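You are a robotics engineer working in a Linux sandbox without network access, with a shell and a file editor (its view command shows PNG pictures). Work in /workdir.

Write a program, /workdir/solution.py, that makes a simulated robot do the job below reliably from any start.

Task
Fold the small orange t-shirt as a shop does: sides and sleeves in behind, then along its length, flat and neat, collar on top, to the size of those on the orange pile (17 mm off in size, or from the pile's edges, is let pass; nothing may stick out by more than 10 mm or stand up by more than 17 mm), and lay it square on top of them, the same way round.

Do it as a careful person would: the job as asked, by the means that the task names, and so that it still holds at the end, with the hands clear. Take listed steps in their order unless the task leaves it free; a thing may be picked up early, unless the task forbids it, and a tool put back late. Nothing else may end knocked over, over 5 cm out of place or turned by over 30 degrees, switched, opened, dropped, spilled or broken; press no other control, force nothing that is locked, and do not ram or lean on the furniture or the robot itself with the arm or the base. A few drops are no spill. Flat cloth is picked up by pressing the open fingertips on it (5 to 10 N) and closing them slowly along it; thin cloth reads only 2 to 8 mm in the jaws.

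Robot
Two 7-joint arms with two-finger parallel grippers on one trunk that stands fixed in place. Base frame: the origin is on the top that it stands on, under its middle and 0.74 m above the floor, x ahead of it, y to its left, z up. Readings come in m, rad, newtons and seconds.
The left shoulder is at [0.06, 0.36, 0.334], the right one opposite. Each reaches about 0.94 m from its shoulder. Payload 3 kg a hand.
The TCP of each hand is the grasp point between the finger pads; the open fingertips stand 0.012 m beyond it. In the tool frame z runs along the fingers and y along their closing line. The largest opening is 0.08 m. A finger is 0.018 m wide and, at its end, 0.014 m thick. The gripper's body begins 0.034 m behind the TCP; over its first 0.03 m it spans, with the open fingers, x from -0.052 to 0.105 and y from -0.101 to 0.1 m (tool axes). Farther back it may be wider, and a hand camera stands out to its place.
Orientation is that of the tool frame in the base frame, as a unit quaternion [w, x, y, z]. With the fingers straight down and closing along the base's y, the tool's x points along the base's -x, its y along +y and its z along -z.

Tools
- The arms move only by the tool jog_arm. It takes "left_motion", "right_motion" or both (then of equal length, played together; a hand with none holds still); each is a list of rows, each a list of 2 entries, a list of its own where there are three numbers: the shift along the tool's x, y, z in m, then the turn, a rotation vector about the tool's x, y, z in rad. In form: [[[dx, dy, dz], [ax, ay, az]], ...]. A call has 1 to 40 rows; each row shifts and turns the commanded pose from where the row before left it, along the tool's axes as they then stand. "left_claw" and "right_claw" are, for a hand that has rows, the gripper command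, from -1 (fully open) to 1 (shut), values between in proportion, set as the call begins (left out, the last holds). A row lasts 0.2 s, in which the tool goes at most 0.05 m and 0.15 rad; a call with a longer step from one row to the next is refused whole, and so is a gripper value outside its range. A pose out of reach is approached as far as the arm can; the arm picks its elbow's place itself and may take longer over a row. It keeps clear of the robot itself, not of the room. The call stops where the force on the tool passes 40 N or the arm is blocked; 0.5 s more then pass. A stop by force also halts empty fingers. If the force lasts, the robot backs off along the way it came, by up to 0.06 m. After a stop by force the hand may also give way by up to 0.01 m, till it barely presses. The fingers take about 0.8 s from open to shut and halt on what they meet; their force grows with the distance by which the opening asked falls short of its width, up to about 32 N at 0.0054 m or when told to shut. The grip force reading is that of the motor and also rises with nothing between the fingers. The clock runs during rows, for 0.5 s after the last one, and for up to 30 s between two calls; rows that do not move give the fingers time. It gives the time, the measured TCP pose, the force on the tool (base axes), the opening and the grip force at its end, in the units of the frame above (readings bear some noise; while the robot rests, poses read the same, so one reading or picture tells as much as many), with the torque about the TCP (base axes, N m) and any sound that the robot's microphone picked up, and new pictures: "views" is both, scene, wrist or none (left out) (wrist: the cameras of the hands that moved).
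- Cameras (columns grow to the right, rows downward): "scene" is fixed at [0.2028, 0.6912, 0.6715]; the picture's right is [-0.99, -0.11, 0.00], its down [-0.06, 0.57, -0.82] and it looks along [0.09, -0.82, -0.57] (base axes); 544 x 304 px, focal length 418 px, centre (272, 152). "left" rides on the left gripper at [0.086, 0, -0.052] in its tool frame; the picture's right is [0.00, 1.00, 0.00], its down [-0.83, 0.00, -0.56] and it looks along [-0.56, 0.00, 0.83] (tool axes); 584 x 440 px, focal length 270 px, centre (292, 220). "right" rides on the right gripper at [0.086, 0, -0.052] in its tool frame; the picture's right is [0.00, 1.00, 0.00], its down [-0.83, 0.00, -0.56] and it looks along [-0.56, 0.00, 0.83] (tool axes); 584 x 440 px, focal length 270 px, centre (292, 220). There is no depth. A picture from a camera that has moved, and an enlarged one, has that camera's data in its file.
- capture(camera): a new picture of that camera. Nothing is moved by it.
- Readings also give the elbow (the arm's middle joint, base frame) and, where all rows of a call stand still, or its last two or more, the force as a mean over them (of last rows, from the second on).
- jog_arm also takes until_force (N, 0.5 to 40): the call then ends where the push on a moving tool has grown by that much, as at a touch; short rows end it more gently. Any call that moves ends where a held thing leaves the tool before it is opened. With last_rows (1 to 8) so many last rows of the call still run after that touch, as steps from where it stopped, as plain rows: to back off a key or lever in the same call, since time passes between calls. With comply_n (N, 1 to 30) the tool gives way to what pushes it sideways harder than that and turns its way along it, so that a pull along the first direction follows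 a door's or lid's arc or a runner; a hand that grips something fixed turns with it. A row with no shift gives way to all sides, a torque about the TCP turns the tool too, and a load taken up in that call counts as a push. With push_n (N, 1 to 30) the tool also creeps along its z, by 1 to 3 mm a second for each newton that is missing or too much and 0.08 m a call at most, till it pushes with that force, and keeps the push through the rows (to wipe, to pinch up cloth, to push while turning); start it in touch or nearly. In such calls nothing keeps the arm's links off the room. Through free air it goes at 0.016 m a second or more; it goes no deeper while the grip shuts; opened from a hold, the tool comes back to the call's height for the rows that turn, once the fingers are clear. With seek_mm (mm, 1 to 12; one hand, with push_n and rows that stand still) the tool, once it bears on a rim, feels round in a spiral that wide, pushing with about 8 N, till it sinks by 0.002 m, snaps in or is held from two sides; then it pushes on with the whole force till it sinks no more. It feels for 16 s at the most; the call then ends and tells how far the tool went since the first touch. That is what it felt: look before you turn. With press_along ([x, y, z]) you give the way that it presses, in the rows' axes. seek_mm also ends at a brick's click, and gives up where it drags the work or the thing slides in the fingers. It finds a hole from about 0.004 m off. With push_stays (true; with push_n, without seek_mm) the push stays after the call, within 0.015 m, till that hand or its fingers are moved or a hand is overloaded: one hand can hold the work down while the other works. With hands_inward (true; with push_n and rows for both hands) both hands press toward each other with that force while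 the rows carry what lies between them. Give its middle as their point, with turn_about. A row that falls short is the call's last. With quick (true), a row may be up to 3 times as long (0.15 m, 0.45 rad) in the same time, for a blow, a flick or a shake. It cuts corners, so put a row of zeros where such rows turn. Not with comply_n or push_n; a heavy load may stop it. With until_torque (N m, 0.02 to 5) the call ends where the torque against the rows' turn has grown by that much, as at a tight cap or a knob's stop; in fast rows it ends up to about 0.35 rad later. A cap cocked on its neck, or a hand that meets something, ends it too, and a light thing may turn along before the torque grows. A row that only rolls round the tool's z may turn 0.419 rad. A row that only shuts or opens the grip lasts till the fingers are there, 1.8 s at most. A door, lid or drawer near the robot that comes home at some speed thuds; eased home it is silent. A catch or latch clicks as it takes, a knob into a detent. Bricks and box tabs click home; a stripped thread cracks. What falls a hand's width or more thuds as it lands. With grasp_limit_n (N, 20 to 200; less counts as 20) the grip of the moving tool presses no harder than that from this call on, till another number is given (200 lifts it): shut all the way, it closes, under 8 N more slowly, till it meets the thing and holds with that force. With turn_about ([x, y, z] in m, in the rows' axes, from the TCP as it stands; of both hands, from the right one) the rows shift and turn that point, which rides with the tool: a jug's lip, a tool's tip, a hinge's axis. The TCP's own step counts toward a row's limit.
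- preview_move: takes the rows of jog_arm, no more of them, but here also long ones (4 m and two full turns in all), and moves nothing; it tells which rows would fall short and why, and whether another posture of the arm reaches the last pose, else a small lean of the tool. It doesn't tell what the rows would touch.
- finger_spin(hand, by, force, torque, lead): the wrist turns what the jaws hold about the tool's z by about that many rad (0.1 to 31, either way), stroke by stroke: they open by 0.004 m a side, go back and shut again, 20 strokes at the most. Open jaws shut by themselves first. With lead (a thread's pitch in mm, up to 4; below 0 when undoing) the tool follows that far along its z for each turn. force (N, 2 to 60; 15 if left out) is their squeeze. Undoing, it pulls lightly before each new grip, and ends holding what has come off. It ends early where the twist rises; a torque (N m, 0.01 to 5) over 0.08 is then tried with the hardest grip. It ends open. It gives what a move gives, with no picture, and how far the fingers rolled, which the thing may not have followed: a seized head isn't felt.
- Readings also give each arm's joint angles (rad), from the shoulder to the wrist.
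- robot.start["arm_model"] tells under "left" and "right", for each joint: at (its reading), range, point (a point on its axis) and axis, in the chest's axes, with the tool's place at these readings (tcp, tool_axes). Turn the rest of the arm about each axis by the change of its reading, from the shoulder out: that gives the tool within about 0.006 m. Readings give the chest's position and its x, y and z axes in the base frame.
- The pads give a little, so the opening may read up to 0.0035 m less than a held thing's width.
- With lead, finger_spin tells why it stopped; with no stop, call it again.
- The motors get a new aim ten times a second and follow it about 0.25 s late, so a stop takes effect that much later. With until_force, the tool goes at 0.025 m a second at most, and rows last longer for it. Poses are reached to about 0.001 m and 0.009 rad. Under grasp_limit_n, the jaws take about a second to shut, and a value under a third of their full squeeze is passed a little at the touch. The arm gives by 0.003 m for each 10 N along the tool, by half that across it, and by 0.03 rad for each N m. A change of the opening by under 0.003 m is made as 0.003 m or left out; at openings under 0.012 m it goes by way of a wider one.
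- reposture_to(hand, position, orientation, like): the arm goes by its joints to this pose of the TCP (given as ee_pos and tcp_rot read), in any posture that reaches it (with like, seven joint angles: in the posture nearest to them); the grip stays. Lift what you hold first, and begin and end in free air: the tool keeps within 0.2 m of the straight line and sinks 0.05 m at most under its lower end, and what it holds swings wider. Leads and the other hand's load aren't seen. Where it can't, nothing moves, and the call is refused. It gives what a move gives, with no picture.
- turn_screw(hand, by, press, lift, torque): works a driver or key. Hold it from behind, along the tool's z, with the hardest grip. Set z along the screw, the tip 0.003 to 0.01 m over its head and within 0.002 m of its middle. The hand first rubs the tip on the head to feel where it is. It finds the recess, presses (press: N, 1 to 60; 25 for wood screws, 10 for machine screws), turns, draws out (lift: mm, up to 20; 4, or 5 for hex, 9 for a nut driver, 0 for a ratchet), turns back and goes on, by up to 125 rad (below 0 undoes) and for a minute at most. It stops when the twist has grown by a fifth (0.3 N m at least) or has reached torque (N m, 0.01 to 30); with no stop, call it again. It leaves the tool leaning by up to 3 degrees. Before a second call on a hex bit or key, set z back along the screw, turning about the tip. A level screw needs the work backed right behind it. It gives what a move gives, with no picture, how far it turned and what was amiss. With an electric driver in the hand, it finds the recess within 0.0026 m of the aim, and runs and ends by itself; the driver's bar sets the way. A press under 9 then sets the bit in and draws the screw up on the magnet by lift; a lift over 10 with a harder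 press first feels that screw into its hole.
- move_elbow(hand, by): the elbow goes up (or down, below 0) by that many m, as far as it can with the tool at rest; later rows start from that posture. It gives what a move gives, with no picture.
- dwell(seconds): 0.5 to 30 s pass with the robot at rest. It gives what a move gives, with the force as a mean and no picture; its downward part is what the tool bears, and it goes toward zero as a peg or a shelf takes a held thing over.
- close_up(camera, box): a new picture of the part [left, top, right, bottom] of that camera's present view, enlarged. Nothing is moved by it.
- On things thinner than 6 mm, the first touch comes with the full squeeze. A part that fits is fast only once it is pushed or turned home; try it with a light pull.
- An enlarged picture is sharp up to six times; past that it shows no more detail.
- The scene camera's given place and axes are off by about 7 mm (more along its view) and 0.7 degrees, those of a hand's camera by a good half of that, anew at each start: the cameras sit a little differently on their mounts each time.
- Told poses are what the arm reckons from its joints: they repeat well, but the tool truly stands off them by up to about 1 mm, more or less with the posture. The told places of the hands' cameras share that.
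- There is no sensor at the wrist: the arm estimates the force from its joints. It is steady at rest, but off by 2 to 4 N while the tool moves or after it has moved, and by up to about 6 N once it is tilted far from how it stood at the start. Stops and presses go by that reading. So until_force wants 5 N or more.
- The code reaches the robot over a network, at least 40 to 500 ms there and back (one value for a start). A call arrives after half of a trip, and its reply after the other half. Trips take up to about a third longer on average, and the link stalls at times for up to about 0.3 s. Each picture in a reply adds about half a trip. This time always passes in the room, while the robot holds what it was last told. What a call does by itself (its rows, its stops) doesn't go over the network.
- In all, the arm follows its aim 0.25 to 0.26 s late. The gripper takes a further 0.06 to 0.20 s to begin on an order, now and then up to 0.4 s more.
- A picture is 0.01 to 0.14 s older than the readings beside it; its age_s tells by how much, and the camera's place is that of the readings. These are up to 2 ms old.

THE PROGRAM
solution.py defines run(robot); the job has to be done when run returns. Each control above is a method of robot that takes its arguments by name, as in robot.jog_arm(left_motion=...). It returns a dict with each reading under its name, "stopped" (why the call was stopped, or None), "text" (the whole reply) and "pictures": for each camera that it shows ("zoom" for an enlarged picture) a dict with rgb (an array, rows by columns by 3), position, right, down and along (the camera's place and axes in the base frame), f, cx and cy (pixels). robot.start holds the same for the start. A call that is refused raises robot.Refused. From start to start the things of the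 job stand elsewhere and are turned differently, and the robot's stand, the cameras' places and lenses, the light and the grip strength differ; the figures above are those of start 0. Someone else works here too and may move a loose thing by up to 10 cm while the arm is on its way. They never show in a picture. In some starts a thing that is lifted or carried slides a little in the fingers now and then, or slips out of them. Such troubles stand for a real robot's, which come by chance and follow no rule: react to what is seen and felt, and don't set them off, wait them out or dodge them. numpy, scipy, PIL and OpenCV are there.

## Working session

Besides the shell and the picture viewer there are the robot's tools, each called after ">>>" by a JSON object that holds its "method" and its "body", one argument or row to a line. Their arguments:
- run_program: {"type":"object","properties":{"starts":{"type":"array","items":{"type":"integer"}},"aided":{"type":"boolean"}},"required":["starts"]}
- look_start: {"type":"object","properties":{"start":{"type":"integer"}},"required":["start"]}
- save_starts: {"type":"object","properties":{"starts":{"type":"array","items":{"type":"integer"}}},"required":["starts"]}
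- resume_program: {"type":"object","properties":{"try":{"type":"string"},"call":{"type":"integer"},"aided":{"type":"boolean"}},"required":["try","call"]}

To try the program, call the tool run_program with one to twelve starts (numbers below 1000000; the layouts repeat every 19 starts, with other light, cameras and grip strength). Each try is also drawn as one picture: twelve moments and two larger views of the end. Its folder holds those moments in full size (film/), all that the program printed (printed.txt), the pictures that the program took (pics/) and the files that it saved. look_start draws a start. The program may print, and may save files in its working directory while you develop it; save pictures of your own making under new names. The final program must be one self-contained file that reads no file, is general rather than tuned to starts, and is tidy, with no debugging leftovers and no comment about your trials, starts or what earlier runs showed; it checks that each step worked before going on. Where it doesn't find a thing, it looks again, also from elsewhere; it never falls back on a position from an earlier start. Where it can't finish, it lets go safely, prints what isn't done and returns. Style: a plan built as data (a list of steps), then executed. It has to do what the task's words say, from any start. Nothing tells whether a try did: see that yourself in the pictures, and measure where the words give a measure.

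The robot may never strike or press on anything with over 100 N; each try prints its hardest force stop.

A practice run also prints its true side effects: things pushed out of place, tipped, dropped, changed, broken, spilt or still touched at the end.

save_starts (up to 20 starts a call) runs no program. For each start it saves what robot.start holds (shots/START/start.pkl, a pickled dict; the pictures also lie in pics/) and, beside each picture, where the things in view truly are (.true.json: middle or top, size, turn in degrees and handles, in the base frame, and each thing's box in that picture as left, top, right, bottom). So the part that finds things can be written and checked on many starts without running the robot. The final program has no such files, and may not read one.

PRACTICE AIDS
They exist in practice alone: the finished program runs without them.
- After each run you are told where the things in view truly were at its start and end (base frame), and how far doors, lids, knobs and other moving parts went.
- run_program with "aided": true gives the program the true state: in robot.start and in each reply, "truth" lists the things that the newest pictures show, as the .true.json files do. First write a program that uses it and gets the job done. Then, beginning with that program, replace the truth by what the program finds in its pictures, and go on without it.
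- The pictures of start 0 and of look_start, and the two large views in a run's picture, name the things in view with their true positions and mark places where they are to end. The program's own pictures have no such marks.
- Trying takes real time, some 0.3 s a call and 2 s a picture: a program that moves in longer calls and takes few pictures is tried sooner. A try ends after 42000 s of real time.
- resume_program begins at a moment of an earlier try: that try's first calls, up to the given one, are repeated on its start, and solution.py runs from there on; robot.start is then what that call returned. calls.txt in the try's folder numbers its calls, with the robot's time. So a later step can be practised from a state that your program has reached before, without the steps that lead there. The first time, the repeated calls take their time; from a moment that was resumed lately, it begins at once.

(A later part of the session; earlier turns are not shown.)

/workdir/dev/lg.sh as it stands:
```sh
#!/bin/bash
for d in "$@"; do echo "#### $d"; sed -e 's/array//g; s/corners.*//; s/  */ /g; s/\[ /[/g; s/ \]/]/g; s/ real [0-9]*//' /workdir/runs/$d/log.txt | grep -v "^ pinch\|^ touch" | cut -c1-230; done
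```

```bash
cd /workdir; ls; ls runs 2>/dev/null | tail -40; nproc; free -g
```

```text
dev
log.txt
mont.py
pics
runs
shots
solution.py
src
start0
tr.py
045_start7
045_start9
046_start13
046_start17
046_start18
046_start3
046_start7
046_start9
047_start0
047_start12
047_start13
047_start18
047_start2
047_start3
047_start7
047_start9
048_start19
048_start20
048_start21
048_start22
048_start24
048_start26
048_start28
048_start31
048_start32
048_start33
048_start36
048_start37
049_start38
049_start39
049_start40
049_start41
049_start43
049_start45
049_start49
049_start50
049_start52
049_start53
049_start55
049_start56
2
               total        used        free      shared  buff/cache   available
Mem:               3           0           3           0           0           3
Swap:              0           0           0
```

```bash
cd /workdir; for s in 38 45 52; do dev/lg.sh 049_start$s | grep -v "^ pic" | cut -c1-170; done
```

```text
#### 049_start38
STEP survey call 0 t=0
STEP align_cameras call 5 t=8
 shift [-0.006 -0.01]
 shift [-0.004 0.008]
STEP bring_into_reach call 14 t=26
STEP pick_up call 22 t=40
STEP hang_up call 34 t=58 ('r', 0.002)
STEP make_room call 35 t=61 ('r', 0.002)
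STEP see_hanging call 45 t=84 ('r', 0.002)
 lowest [-0.034 -0.019 -0.508] -150
STEP draw_out call 50 t=96 ('r', 0.002)
STEP take_hem_corner call 53 t=109 ('r', 0.0017)
 corner [0.404 -0.128 0.] 41 angle 120 cuff False span 0.351 yaw 195
STEP lay_doubled call 59 t=117 ('l', 0.0026) ('r', 0.0017)
 elbow 61 [0.88 -0.87 0.17 2.68 0.13 1.32 1.57]
 note 61 move_elbow ['left hand out of reach, approached as far as the arm can: row 1']
 note 64 jog_arm ['right hand out of reach, approached as far as the arm can: row 5 (row 5: joint 1, 2 at its end (1 is at the shoulder); short by 0.021 m and 0.0 rad)']
STEP take_other_sleeve call 67 t=138 ('l', 0.0026)
 corner [0.206 -0.146 0.] 147 angle 114 cuff True span 0.278 yaw 195
STEP lay_flat call 73 t=149 ('l', 0.0026) ('r', 0.0026)
STEP take_shoulder call 78 t=166
 flat [0.541 -0.12 0.] 175.1 [0.007 -0.136] [0.333 -0.244] it lies face up
STEP lay_folded call 87 t=187 ('l', 0.003) ('r', 0.004)
STEP take_free_side call 92 t=204
 flat [0.531 -0.12 0.] 168.1 [0.01 -0.179] [0.322 -0.25] 
STEP fold_second_side call 101 t=221 ('l', 0.0026) ('r', 0.0026)
STEP fold_hem_up call 105 t=232
 strip [0.484 -0.23 0.] 179.7 [0.433 0.165]
STEP turn_packet call 119 t=263
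 strip [0.364 -0.234 0.] 179.4 [0.215 0.17]
STEP fetch_board call 128 t=284
STEP take_fold call 139 t=310
 strip [0.268 -0.12 0.] 273.7 [0.216 0.17]
STEP lay_on_pile call 150 t=335 ('l', 0.0023) ('r', 0.004)
STEP check_pile call 157 t=355
 laid [-0.003 0.003] [-0.006 -0.006 0.08 0.027] summit [-0.108 -0.048] 0.119 pile [0.553 -0.1 0.] 104 [0.232 0.191]
 laid [-0.003 0.005] [-0.003 -0.005 0.088 0.026] summit [-0.108 -0.048] 0.119 pile [0.553 -0.1 0.] 104 [0.232 0.191]
 laid [-0.003 0.004] [-0.002 -0.005 0.088 0.025] summit [-0.108 -0.048] 0.119 pile [0.553 -0.1 0.] 104 [0.232 0.191]
 laid [-0.003 0.005] [-0.003 -0.005 0.089 0.025] summit [-0.108 -0.046] 0.119 pile [0.553 -0.1 0.] 104 [0.232 0.191]
STEP return_board call 188 t=418
 snap side open 0.27 top 0.091 
PRINT The shirt is folded and lies on the pile.
END
#### 049_start45
STEP survey call 0 t=0
STEP align_cameras call 5 t=8
 shift [0.002 -0.008]
 shift [0.004 -0.002]
STEP bring_into_reach call 14 t=25
STEP pick_up call 16 t=28
STEP hang_up call 28 t=44 ('r', 0.0022)
STEP make_room call 29 t=46 ('r', 0.0022)
STEP see_hanging call 39 t=69 ('r', 0.0022)
 lowest [-0.001 -0.045 -0.515] -92
STEP draw_out call 44 t=80 ('r', 0.0022)
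STEP take_hem_corner call 47 t=93 ('r', 0.0019)
 corner [0.428 -0.137 0.] 36 angle 119 cuff False span 0.370 yaw 42
STEP lay_doubled call 53 t=101 ('l', 0.0029) ('r', 0.0019)
 elbow 55 [0.96 -0.85 0.1 2.68 0.08 1.32 1.61]
 note 55 move_elbow ['left hand out of reach, approached as far as the arm can: row 1']
STEP take_other_sleeve call 61 t=120 ('l', 0.0029)
 corner [0.207 -0.145 0.] 147 angle 115 cuff True span 0.278 yaw 42
STEP lay_flat call 67 t=129 ('l', 0.0029) ('r', 0.0026)
STEP take_shoulder call 72 t=145
 flat [0.535 -0.12 0.] 176.5 [0.019 -0.168] [0.337 -0.258] it lies face up
STEP lay_folded call 81 t=166 ('l', 0.0032) ('r', 0.0042)
STEP take_free_side call 86 t=182
 flat [0.526 -0.128 0.] 168.4 [0.007 -0.17] [0.331 -0.254] 
STEP fold_second_side call 95 t=199 ('l', 0.0026) ('r', 0.0026)
STEP fold_hem_up call 99 t=209
 strip [0.484 -0.234 0.] 179.6 [0.43 0.166]
STEP turn_packet call 116 t=254
 strip [0.369 -0.229 0.] 181.1 [0.22 0.17]
STEP fetch_board call 125 t=272
STEP take_fold call 136 t=297
 strip [0.269 -0.124 0.] 272.7 [0.217 0.172]
STEP lay_on_pile call 147 t=322 ('l', 0.0029) ('r', 0.0032)
STEP check_pile call 154 t=342
 laid [-0.002 0.005] [0.064 0.013 0.086 0.032] summit [-0.104 0.006] 0.119 pile [0.594 -0.074 0.] 75 [0.226 0.189]
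 laid [-0.001 0.004] [0.04 0.01 0.086 0.029] summit [-0.104 0.022] 0.119 pile [0.594 -0.074 0.] 75 [0.226 0.189]
 laid [0. 0.004] [0.041 0.009 0.087 0.028] summit [-0.104 0.008] 0.119 pile [0.594 -0.074 0.] 75 [0.226 0.189]
 laid [0.002 0.002] [0.033 0.008 0.084 0.028] summit [-0.104 0.046] 0.119 pile [0.594 -0.074 0.] 75 [0.226 0.189]
STEP return_board call 206 t=445
 snap side open 0.30 top 0.082 
PRINT The shirt is folded and lies on the pile.
END
#### 049_start52
STEP survey call 0 t=0
STEP align_cameras call 5 t=8
 shift [0.002 0.016]
 shift [-0.004 -0.006]
STEP bring_into_reach call 14 t=25
STEP pick_up call 16 t=27
 note 28 jog_arm ['right hand out of reach, approached as far as the arm can: row 4 (row 4: joint 1 at its end (1 is at the shoulder); short by 0.011 m and 0.0 rad)']
PRINT Could not pick it up by a sleeve: a hand did not get to its place.
 note 32 jog_arm ['right hand out of reach, approached as far as the arm can: row 1 (row 1: joint 1 at its end (1 is at the shoulder); short by 0.044 m and 0.0 rad)']
PRINT While letting go: a hand did not get to its place
 note 36 jog_arm ['right hand out of reach, approached as far as the arm can: row 1 (row 1: joint 1 at its end (1 is at the shoulder); short by 0.044 m and 0.0 rad)']
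PRINT While letting go: a hand did not get to its place
 note 40 jog_arm ['right hand out of reach, approached as far as the arm can: row 1 (row 1: joint 1 at its end (1 is at the shoulder); short by 0.044 m and 0.0 rad)']
PRINT While letting go: a hand did not get to its place
STEP bring_into_reach call 40 t=52 ('r', 0.0022)
STEP pick_up call 42 t=56 ('r', 0.0022)
STEP hang_up call 54 t=71 ('r', 0.0029)
STEP make_room call 55 t=73 ('r', 0.0029)
STEP see_hanging call 65 t=95 ('r', 0.0029)
 lowest [0.04 0.018 -0.5] 24
STEP draw_out call 70 t=106 ('r', 0.0029)
STEP take_hem_corner call 73 t=116 ('r', 0.0029)
 corner [0.391 -0.157 0.] 30 angle 112 cuff False span 0.333 yaw 25
STEP lay_doubled call 79 t=124 ('l', 0.003) ('r', 0.0029)
 elbow 81 [0.89 -0.87 0.16 2.69 0.12 1.32 1.57]
 note 81 move_elbow ['left hand out of reach, approached as far as the arm can: row 1']
STEP take_other_sleeve call 87 t=142 ('l', 0.003)
 corner [0.206 -0.169 0.] 149 angle 114 cuff True span 0.285 yaw 25
STEP lay_flat call 93 t=150 ('l', 0.003) ('r', 0.0022)
STEP take_shoulder call 98 t=166
 flat [0.543 -0.142 0.] 173.5 [0.003 -0.149] [0.321 -0.252] it lies face up
STEP lay_folded call 107 t=187 ('l', 0.0027) ('r', 0.0042)
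STEP take_free_side call 112 t=204
 flat [0.522 -0.14 0.] 168.2 [0.012 -0.179] [0.332 -0.248] 
STEP fold_second_side call 121 t=221 ('l', 0.0037) ('r', 0.0026)
STEP fold_hem_up call 125 t=231
 strip [0.487 -0.231 0.] 181.2 [0.428 0.163]
STEP turn_packet call 142 t=266
 strip [0.366 -0.224 0.] 181.3 [0.216 0.171]
STEP fetch_board call 151 t=284
STEP take_fold call 162 t=310
 strip [0.266 -0.122 0.] 273.8 [0.214 0.174]
STEP lay_on_pile call 170 t=327 ('l', 0.0051) ('r', 0.0046)
STEP check_pile call 177 t=346
 laid [-0.004 0.004] [0.008 -0.004 0.036 0.01] summit [-0.104 -0.036] 0.119 pile [0.566 -0.16 0.] 110 [0.226 0.186]
 laid [-0.003 0.002] [0.021 -0.002 0.027 0.007] summit [-0.104 -0.032] 0.119 pile [0.566 -0.16 0.] 110 [0.226 0.186]
 laid [-0.003 0.003] [0.021 -0.001 0.026 0.007] summit [-0.104 -0.034] 0.119 pile [0.566 -0.16 0.] 110 [0.226 0.186]
 laid [-0.003 0.002] [0.023 -0.001 0.025 0.007] summit [-0.104 -0.014] 0.119 pile [0.566 -0.16 0.] 110 [0.226 0.186]
STEP return_board call 208 t=404
 snap side open 0.27 top 0.085 
PRINT The shirt is folded and lies on the pile.
END
```

```bash
cd /workdir; for s in 39 40 41 43 49 50 53 55 56; do echo "## $s"; grep -h "PRINT\|flat \|strip\|lowest\|STOPPED" runs/049_start$s/log.txt | sed 's/  */ /g' | cut -c1-190; done
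```

```text
## 39
PRINT Could not pick it up by a sleeve: a hand did not get to its place.
PRINT While letting go: a hand did not get to its place
PRINT While letting go: a hand did not get to its place
PRINT While letting go: a hand did not get to its place
 lowest [ 0.003 -0.018 -0.398] -82
PRINT Could not take the corner of its hem: the right hand does not hold a sleeve's end.
 lowest [-0.043 0.006 -0.481] 172
PRINT Could not take the other sleeve: the left hand does not hold the hem's corner.
 lowest [-0.002 -0.012 -0.48 ] -99
PRINT Could not take the other sleeve: the left hand does not hold the hem's corner.
 lowest [ 0.012 -0.022 -0.479] -61
PRINT Could not take the other sleeve: the left hand does not hold the hem's corner.
 lowest [-0.023 -0.049 -0.501] -116
STEP lay_flat call 259 t=479 real 3607 ('l', 0.0036) ('r', 0.0024)
 flat [ 0.506 -0.154 0. ] 170.2 [ 0.045 -0.094] [ 0.286 -0.246] its length is off, the fold is crooked, the hem's corner is tucked in, the sleeve is not spread
 flat [ 0.527 -0.157 0. ] 164.3 [-0.016 -0.081] [ 0.224 -0.197] it lies face up, its length is off, the fold is crooked, the fold is off its line, the hem's corner is tucked in, the sleeve i
 flat [ 0.527 -0.156 0. ] 164.5 [-0.015 -0.082] [ 0.224 -0.197] it lies face up, its length is off, the fold is crooked, the fold is off its line, the hem's corner is tucked in, the sleeve i
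 flat [ 0.51 -0.149 0. ] 166.8 [ 0.036 -0.1 ] [ 0.29 -0.203] the fold is crooked, the fold is off its line, the hem's corner is tucked in, the sleeve is not spread
 flat [ 0.51 -0.151 0. ] 166.5 [ 0.037 -0.099] [ 0.29 -0.203] the fold is crooked, the fold is off its line, the hem's corner is tucked in, the sleeve is not spread
STOPPED
## 40
 lowest [-0.011 -0.038 -0.517] -105
STEP lay_flat call 57 t=106 real 782 ('l', 0.0025) ('r', 0.003)
 flat [ 0.536 -0.159 0. ] 177.1 [ 0.015 -0.153] [ 0.347 -0.243] it lies face up, the sleeve is not spread
 flat [ 0.525 -0.176 0. ] 166.5 [ 0.02 -0.176] [ 0.326 -0.237] 
 strip [ 0.491 -0.277 0. ] 178.8 [0.433 0.178]
PRINT Could not fold it along its length: a hand did not get to its place.
STOPPED
## 41
 lowest [-0.007 -0.051 -0.515] -98
STEP lay_flat call 67 t=127 real 915 ('l', 0.0027) ('r', 0.0022)
 flat [ 0.531 -0.19 0. ] 170.9 [-0.003 -0.142] [ 0.317 -0.237] it lies face up
 flat [ 0.517 -0.174 0. ] 167.3 [ 0.01 -0.168] [ 0.33 -0.229] the sleeve is not spread
 flat [ 0.517 -0.174 0. ] 167.3 [ 0.011 -0.17 ] [ 0.329 -0.23 ] the sleeve is not spread
 flat [ 0.526 -0.173 0. ] 168.6 [ 0.015 -0.17 ] [ 0.333 -0.226] 
 strip [ 0.486 -0.272 0. ] 179.8 [0.42 0.157]
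PRINT Could not fold it along its length: a hand did not get to its place.
STOPPED
## 43
 lowest [-0.042 -0.031 -0.512] -144
STEP lay_flat call 57 t=101 real 747 ('l', 0.0025) ('r', 0.0018)
 flat [ 0.541 -0.167 0. ] 175.2 [ 0.018 -0.163] [ 0.333 -0.261] it lies face up
 flat [ 0.528 -0.166 0. ] 168.6 [ 0.011 -0.174] [ 0.346 -0.248] 
 strip [ 0.498 -0.276 0. ] 179.7 [0.438 0.171]
PRINT Could not fold it along its length: a hand did not get to its place.
STOPPED
## 49
 lowest [ 0.023 -0.034 -0.526] -56
STEP lay_flat call 57 t=106 real 767 ('l', 0.0024) ('r', 0.0024)
 flat [ 0.525 -0.172 0. ] 174.8 [ 0.012 -0.153] [ 0.339 -0.239] it lies face up
 flat [ 0.52 -0.17 0. ] 169.3 [ 0.021 -0.181] [ 0.332 -0.233] 
 strip [ 0.486 -0.275 0. ] 178.7 [0.429 0.169]
 strip [ 0.368 -0.271 0. ] 178.9 [0.213 0.168]
PRINT Could not turn the folded shirt: the folded shirt measures 0.213 by 0.168 m.
STOPPED
## 50
PRINT Could not pick it up by a sleeve: the fingers did not get hold of the cloth.
 lowest [-0.016 -0.03 -0.506] -119
STEP lay_flat call 85 t=153 real 1134 ('l', 0.0025) ('r', 0.0024)
 flat [ 0.532 -0.123 0. ] 176.2 [ 0.015 -0.109] [ 0.325 -0.233] it lies face up, the fold is crooked, the sleeve is not spread
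 flat [ 0.517 -0.134 0. ] 168.3 [ 0.034 -0.164] [ 0.283 -0.211] the fold is crooked, the hem's corner is tucked in
 flat [ 0.517 -0.133 0. ] 168.6 [ 0.035 -0.165] [ 0.285 -0.21 ] the fold is crooked, the hem's corner is tucked in
 flat [ 0.515 -0.132 0. ] 170.9 [ 0.029 -0.174] [ 0.312 -0.205] it lies face up, the fold is crooked, the hem's corner is tucked in
 flat [ 0.516 -0.132 0. ] 170.8 [ 0.029 -0.172] [ 0.311 -0.204] it lies face up, the fold is crooked, the hem's corner is tucked in
 flat [ 0.513 -0.136 0. ] 170.2 [ 0.032 -0.157] [ 0.298 -0.189] the fold is crooked, the hem's corner is tucked in
PRINT Could not take the other side: the fold is crooked, the hem's corner is tucked in.
 lowest [-0.01 -0.009 -0.437] -138
PRINT Could not take the other sleeve: the left hand does not hold the hem's corner.
 lowest [ 0.047 -0.051 -0.478] -47
PRINT Could not take the corner of its hem: the right hand does not hold a sleeve's end.
 lowest [-0.008 -0.042 -0.507] -101
STEP lay_flat call 261 t=518 real 3503 ('l', 0.0021) ('r', 0.0022)
 flat [ 0.522 -0.146 0. ] 172.0 [ 0.019 -0.157] [ 0.3 -0.245] the fold is crooked
 flat [ 0.513 -0.139 0. ] 166.9 [ 0.016 -0.177] [ 0.322 -0.228] it lies face up
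 flat [ 0.513 -0.139 0. ] 166.8 [ 0.015 -0.177] [ 0.322 -0.228] it lies face up
 flat [ 0.513 -0.133 0. ] 169.3 [ 0.017 -0.166] [ 0.322 -0.207] 
 strip [ 0.48 -0.232 0. ] 179.7 [0.414 0.161]
STOPPED
## 53
 lowest [-0.022 -0.043 -0.513] -117
STEP lay_flat call 67 t=137 real 971 ('l', 0.0025) ('r', 0.0025)
 flat [ 0.537 -0.12 0. ] 176.9 [ 0.005 -0.121] [ 0.333 -0.243] it lies face up, the fold is crooked, the sleeve is not spread
 flat [ 0.525 -0.126 0. ] 168.1 [ 0.028 -0.182] [ 0.295 -0.227] the fold is crooked, the hem's corner is tucked in
 flat [ 0.525 -0.126 0. ] 167.9 [ 0.028 -0.182] [ 0.295 -0.228] the fold is crooked, the hem's corner is tucked in
 flat [ 0.523 -0.126 0. ] 170.6 [ 0.042 -0.18 ] [ 0.312 -0.204] the fold is crooked, the hem's corner is tucked in
 flat [ 0.523 -0.126 0. ] 170.6 [ 0.041 -0.18 ] [ 0.313 -0.204] the fold is crooked, the hem's corner is tucked in
 flat [ 0.518 -0.134 0. ] 166.8 [ 0.035 -0.186] [ 0.297 -0.215] the fold is crooked, the hem's corner is tucked in
PRINT Could not take the other side: the fold is crooked, the hem's corner is tucked in.
 lowest [-0.035 -0.002 -0.474] -177
PRINT Could not take the other sleeve: the left hand does not hold the hem's corner.
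 lowest [-0.048 -0.006 -0.496] -173
 lowest [ 0.02 -0.044 -0.496] -66
STEP lay_flat call 223 t=509 real 3361 ('l', 0.0021) ('r', 0.0027)
 flat [ 0.492 -0.143 0. ] 172.0 [ 0.062 -0.125] [ 0.252 -0.18 ] it lies face up, its length is off, the fold is crooked, the hem's corner is tucked in, the sleeve is not spread
PRINT Could not take it by the hem and the shoulder: the shirt has not opened out.
 lowest [-0.013 0.015 -0.419] 130
PRINT Could not take the other sleeve: the left hand does not hold the hem's corner.
STOPPED
## 55
PRINT Could not pick it up by a sleeve: the fingers did not get hold of the cloth.
PRINT Could not pick it up by a sleeve: the fingers did not get hold of the cloth.
 lowest [ 0.015 0.056 -0.307] 75
PRINT Could not take the corner of its hem: the right hand does not hold a sleeve's end.
 lowest [-0.026 -0.022 -0.477] -140
PRINT Could not take the other sleeve: the left hand does not hold the hem's corner.
 lowest [-0.022 0.047 -0.485] 115
PRINT Could not take the other sleeve: the left hand does not hold the hem's corner.
 lowest [-0.014 0.039 -0.506] 110
STEP lay_flat call 215 t=379 real 2878 ('l', 0.0023) ('r', 0.0025)
 flat [ 0.527 -0.182 0. ] 173.2 [ 0.014 -0.151] [ 0.306 -0.23 ] 
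 flat [ 0.527 -0.183 0. ] 172.9 [ 0.013 -0.151] [ 0.305 -0.23 ] 
 strip [ 0.474 -0.269 0. ] 180.0 [0.4 0.174]
 strip [ 0.372 -0.272 0. ] 175.4 [0.207 0.181]
PRINT Could not bring the pile within reach: the arm was stopped: stopped in row 6 (left hand): the force on the tool passed its limit at 54 N (the readings are from after the stop); the com
STOPPED
## 56
PRINT Could not pick it up by a sleeve: a hand did not get to its place.
PRINT While letting go: a hand did not get to its place
PRINT While letting go: a hand did not get to its place
PRINT While letting go: a hand did not get to its place
 lowest [ 0.017 -0.036 -0.485] -64
PRINT Could not take the other sleeve: the left hand does not hold the hem's corner.
 lowest [ 0.004 0.034 -0.503] 83
STEP lay_flat call 151 t=285 real 2472 ('l', 0.0023) ('r', 0.0027)
 flat [ 0.493 -0.2 0. ] 167.4 [ 0.019 -0.138] [ 0.267 -0.238] its length is off, the fold is off its line, the sleeve is not spread
 flat [ 0.497 -0.181 0. ] 165.1 [ 0.012 -0.152] [ 0.318 -0.234] it lies face up, the fold is crooked
 flat [ 0.497 -0.181 0. ] 165.2 [ 0.012 -0.152] [ 0.318 -0.233] it lies face up, the fold is crooked
 flat [ 0.49 -0.174 0. ] 166.8 [ 0.025 -0.179] [ 0.328 -0.224] the fold is crooked, the hem's corner is tucked in
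 flat [ 0.49 -0.174 0. ] 166.8 [ 0.025 -0.179] [ 0.328 -0.224] the fold is crooked, the hem's corner is tucked in
 flat [ 0.488 -0.176 0. ] 168.4 [ 0.026 -0.181] [ 0.324 -0.208] it lies face up, the fold is crooked, the hem's corner is tucked in
PRINT Could not take the other side: it lies face up, the fold is crooked, the hem's corner is tucked in.
 lowest [ 0.057 -0.003 -0.515] -3
STEP lay_flat call 251 t=516 real 3635 ('l', 0.0029) ('r', 0.0027)
 flat [ 0.505 -0.179 0. ] 173.6 [-0. -0.133] [ 0.33 -0.229] it lies face up
 flat [ 0.492 -0.17 0. ] 166.8 [ 0.032 -0.189] [ 0.342 -0.237] the fold is off its line, the hem's corner is tucked in
 flat [ 0.492 -0.171 0. ] 166.7 [ 0.032 -0.188] [ 0.342 -0.237] the fold is off its line, the hem's corner is tucked in
 flat [ 0.486 -0.182 0. ] 166.1 [ 0.02 -0.183] [ 0.317 -0.227] it lies face up, the fold is crooked
 flat [ 0.486 -0.182 0. ] 166.0 [ 0.021 -0.183] [ 0.318 -0.226] it lies face up, the fold is crooked
STOPPED
```

```bash
cd /workdir; cat dev/v2.py dev/vw.py | head -50; ls runs/049_start38 runs/049_start38/film; cat runs/049_start38/printed.txt | tail
```

```text
"v2.py cols px [o cx cy half z] files : raw pictures, or ortho views in the table frame (x up, y left)"
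import sys,pickle,numpy as np,cv2; sys.path.insert(0,'/workdir/dev')
from vw import mont
def proj(p,P):
    d=np.asarray(P,float)-np.array(p['position']); z=np.maximum(d@np.array(p['along']),1e-3)
    return np.stack([p['cx']+p['f']*(d@np.array(p['right']))/z,p['cy']+p['f']*(d@np.array(p['down']))/z],-1)
COL=[(0,255,0),(0,255,0),(0,255,255),(0,255,255),(255,0,255)]
def shirt(d):
    t=d.get('truth') or []
    t=t['things'] if isinstance(t,dict) else t
    t=[x for x in t if x['name'].startswith('small')]
    return np.array(t[0]['own_corners']+[t[0]['neck']]) if t else np.zeros((0,3))
def label(o,f): cv2.putText(o,f.split('runs/')[-1][:-4].replace('start','s'),(3,o.shape[0]-6),0,0.5,(255,255,0),1); return o
def raw(f):
    d=pickle.load(open(f,'rb')); p=d['pic']; o=p['rgb'].copy()
    for k,uv in enumerate(proj(p,shirt(d))): cv2.circle(o,tuple(int(x) for x in np.clip(uv,-99,999)),4,COL[k],1)
    return label(o,f)
def orth(f,cx,cy,half,z,px):
    d=pickle.load(open(f,'rb')); p=d['pic']; res=2*half/px; x1,y1=cx+half,cy+half
    X,Y=np.meshgrid(x1-res*np.arange(px),y1-res*np.arange(px),indexing='ij')
    uv=(proj(p,np.stack([X,Y,np.full_like(X,z)],-1)@d['axes'].T)-0.5).astype(np.float32)
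    o=cv2.remap(p['rgb'],uv[...,0],uv[...,1],cv2.INTER_LINEAR); g=o.copy()
    st=0.05 if half<0.22 else 0.1
    for x in np.arange(-0.8,1,st):
        r=int(round((x1-x)/res)); cv2.line(g,(0,r),(2000,r),(0,255,0),1); r=int(round((y1-x)/res)); cv2.line(g,(r,0),(r,2000),(0,255,0),1)
    o=cv2.addWeighted(o,0.85,g,0.15,0)
    for x in np.arange(-0.8,1,0.1):
        cv2.putText(o,'%.1f'%x,(0,int((x1-x)/res)),0,0.35,(0,255,255)); cv2.putText(o,'%.1f'%x,(int((y1-x)/res),10),0,0.35,(0,255,255))
    for k,q in enumerate(shirt(d)@d['axes']): cv2.circle(o,(int((y1-q[1])/res),int((x1-q[0])/res)),4,COL[k],1)
    return label(o,f)
if __name__=='__main__':
    a=sys.argv; cols,px=int(a[1]),int(a[2])
    ims=[orth(f,*map(float,a[4:8]),px) for f in a[8:]] if a[3]=='o' else [raw(f) for f in a[3:]]
    mont(ims,cols,px)
import sys
from PIL import Image,ImageDraw
def mont(files,cols=3,w=560,out='/tmp/v.png'):
    ims=[Image.open(f).convert('RGB') if isinstance(f,str) else Image.fromarray(f) for f in files]
    ims=[i.resize((w,int(i.height*w/i.width)),Image.LANCZOS) for i in ims]
    rows=[ims[i:i+cols] for i in range(0,len(ims),cols)]
    W=Image.new('RGB',(w*min(cols,len(ims)),sum(max(i.height for i in r) for r in rows)))
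    y=0;k=0
    for r in rows:
        for j,i in enumerate(r):
            W.paste(i,(j*w,y))
            if isinstance(files[k],str): ImageDraw.Draw(W).text((j*w+3,y+3),files[k].split('runs/')[-1],fill='yellow')
            k+=1
        y+=max(i.height for i in r)
    W.save(out)
if __name__=='__main__': mont(sys.argv[3:],int(sys.argv[1]),int(sys.argv[2]))
runs/049_start38:
01_survey.pkl
02_align_cameras.pkl
03_align_cameras.pkl
04_align_cameras.pkl
05_align_cameras.pkl
06_bring_into_reach.pkl
07_pick_up.pkl
08_pick_up.pkl
09_make_room.pkl
10_make_room.pkl
11_see_hanging.pkl
12_see_hanging.pkl
13_take_hem_corner.pkl
14_take_other_sleeve.pkl
15_take_shoulder.pkl
16_take_free_side.pkl
17_fold_hem_up.pkl
18_turn_packet.pkl
19_fetch_board.pkl
20_fetch_board.pkl
21_fetch_board.pkl
22_take_fold.pkl
23_check_pile.pkl
24_check_pile.pkl
25_check_pile.pkl
26_check_pile.pkl
27_check_pile.pkl
28_check_pile.pkl
29_check_pile.pkl
30_check_pile.pkl
31_side.pkl
calls.txt
film
film.png
log.txt
pics
poses.txt
printed.txt
solution.py
states.txt

runs/049_start38/film:
00_0s.png
01_26s.png
02_44s.png
03_68s.png
04_96s.png
05_126s.png
06_154s.png
07_193s.png
08_241s.png
09_304s.png
10_360s.png
11_427s.png
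```

```bash
cd /workdir; python3 dev/v2.py 4 420 runs/049_start{38,45,52}/{17_fold_hem_up,22_take_fold,23_check_pile}.pkl 2>&1 | tail -1; ls runs/049_start45/*.pkl runs/049_start52/*.pkl | grep "fold_hem\|take_fold\|side\|free"; F=""; for s in 38 45 52; do F="$F $(ls runs/049_start$s/*fold_hem_up.pkl) $(ls runs/049_start$s/*take_fold.pkl) $(ls runs/049_start$s/*check_pile.pkl | head -1) $(ls runs/049_start$s/*_side.pkl | tail -1)"; done; python3 dev/v2.py 4 420 $F
```

```text
FileNotFoundError: [Errno 2] No such file or directory: 'runs/049_start52/17_fold_hem_up.pkl'
runs/049_start45/16_take_free_side.pkl
runs/049_start45/17_fold_hem_up.pkl
runs/049_start45/22_take_fold.pkl
runs/049_start45/31_side.pkl
runs/049_start52/19_take_free_side.pkl
runs/049_start52/20_fold_hem_up.pkl
runs/049_start52/25_take_fold.pkl
runs/049_start52/34_side.pkl
```

View /tmp/v.png

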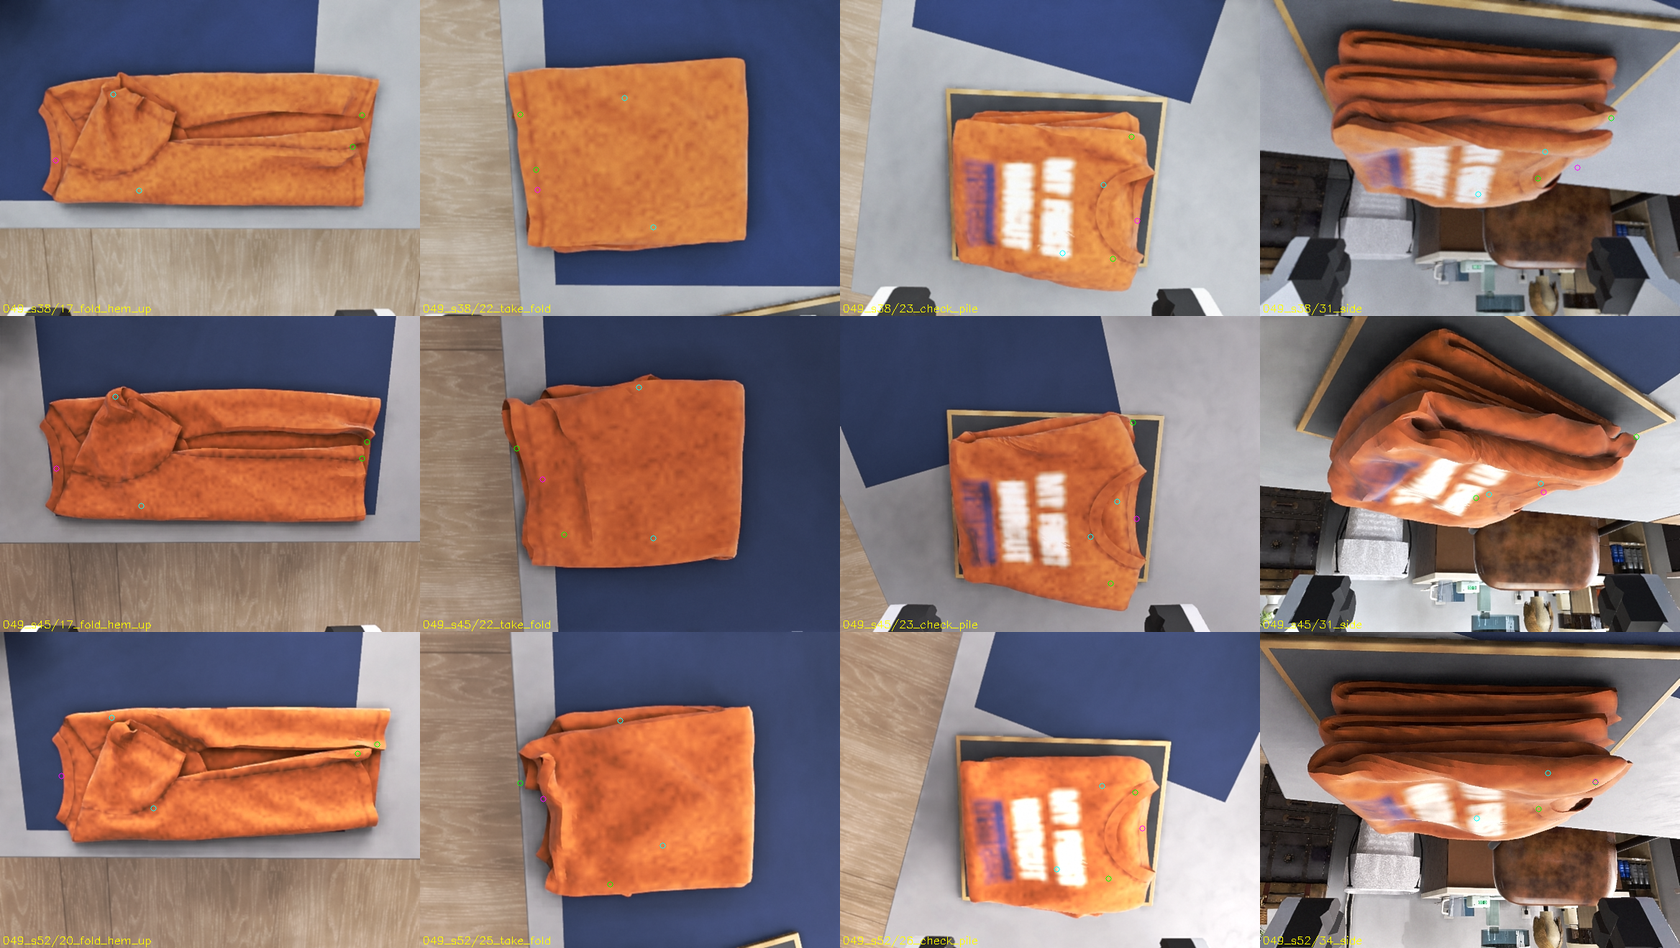

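```bash
cd /workdir; F=""; for s in 50 53 56 41; do F="$F $(ls runs/049_start$s/*take_shoulder.pkl | head -1) $(ls runs/049_start$s/*take_free_side.pkl | head -3)"; done; python3 dev/v2.py 4 420 $F
```

```text
(no output)
```

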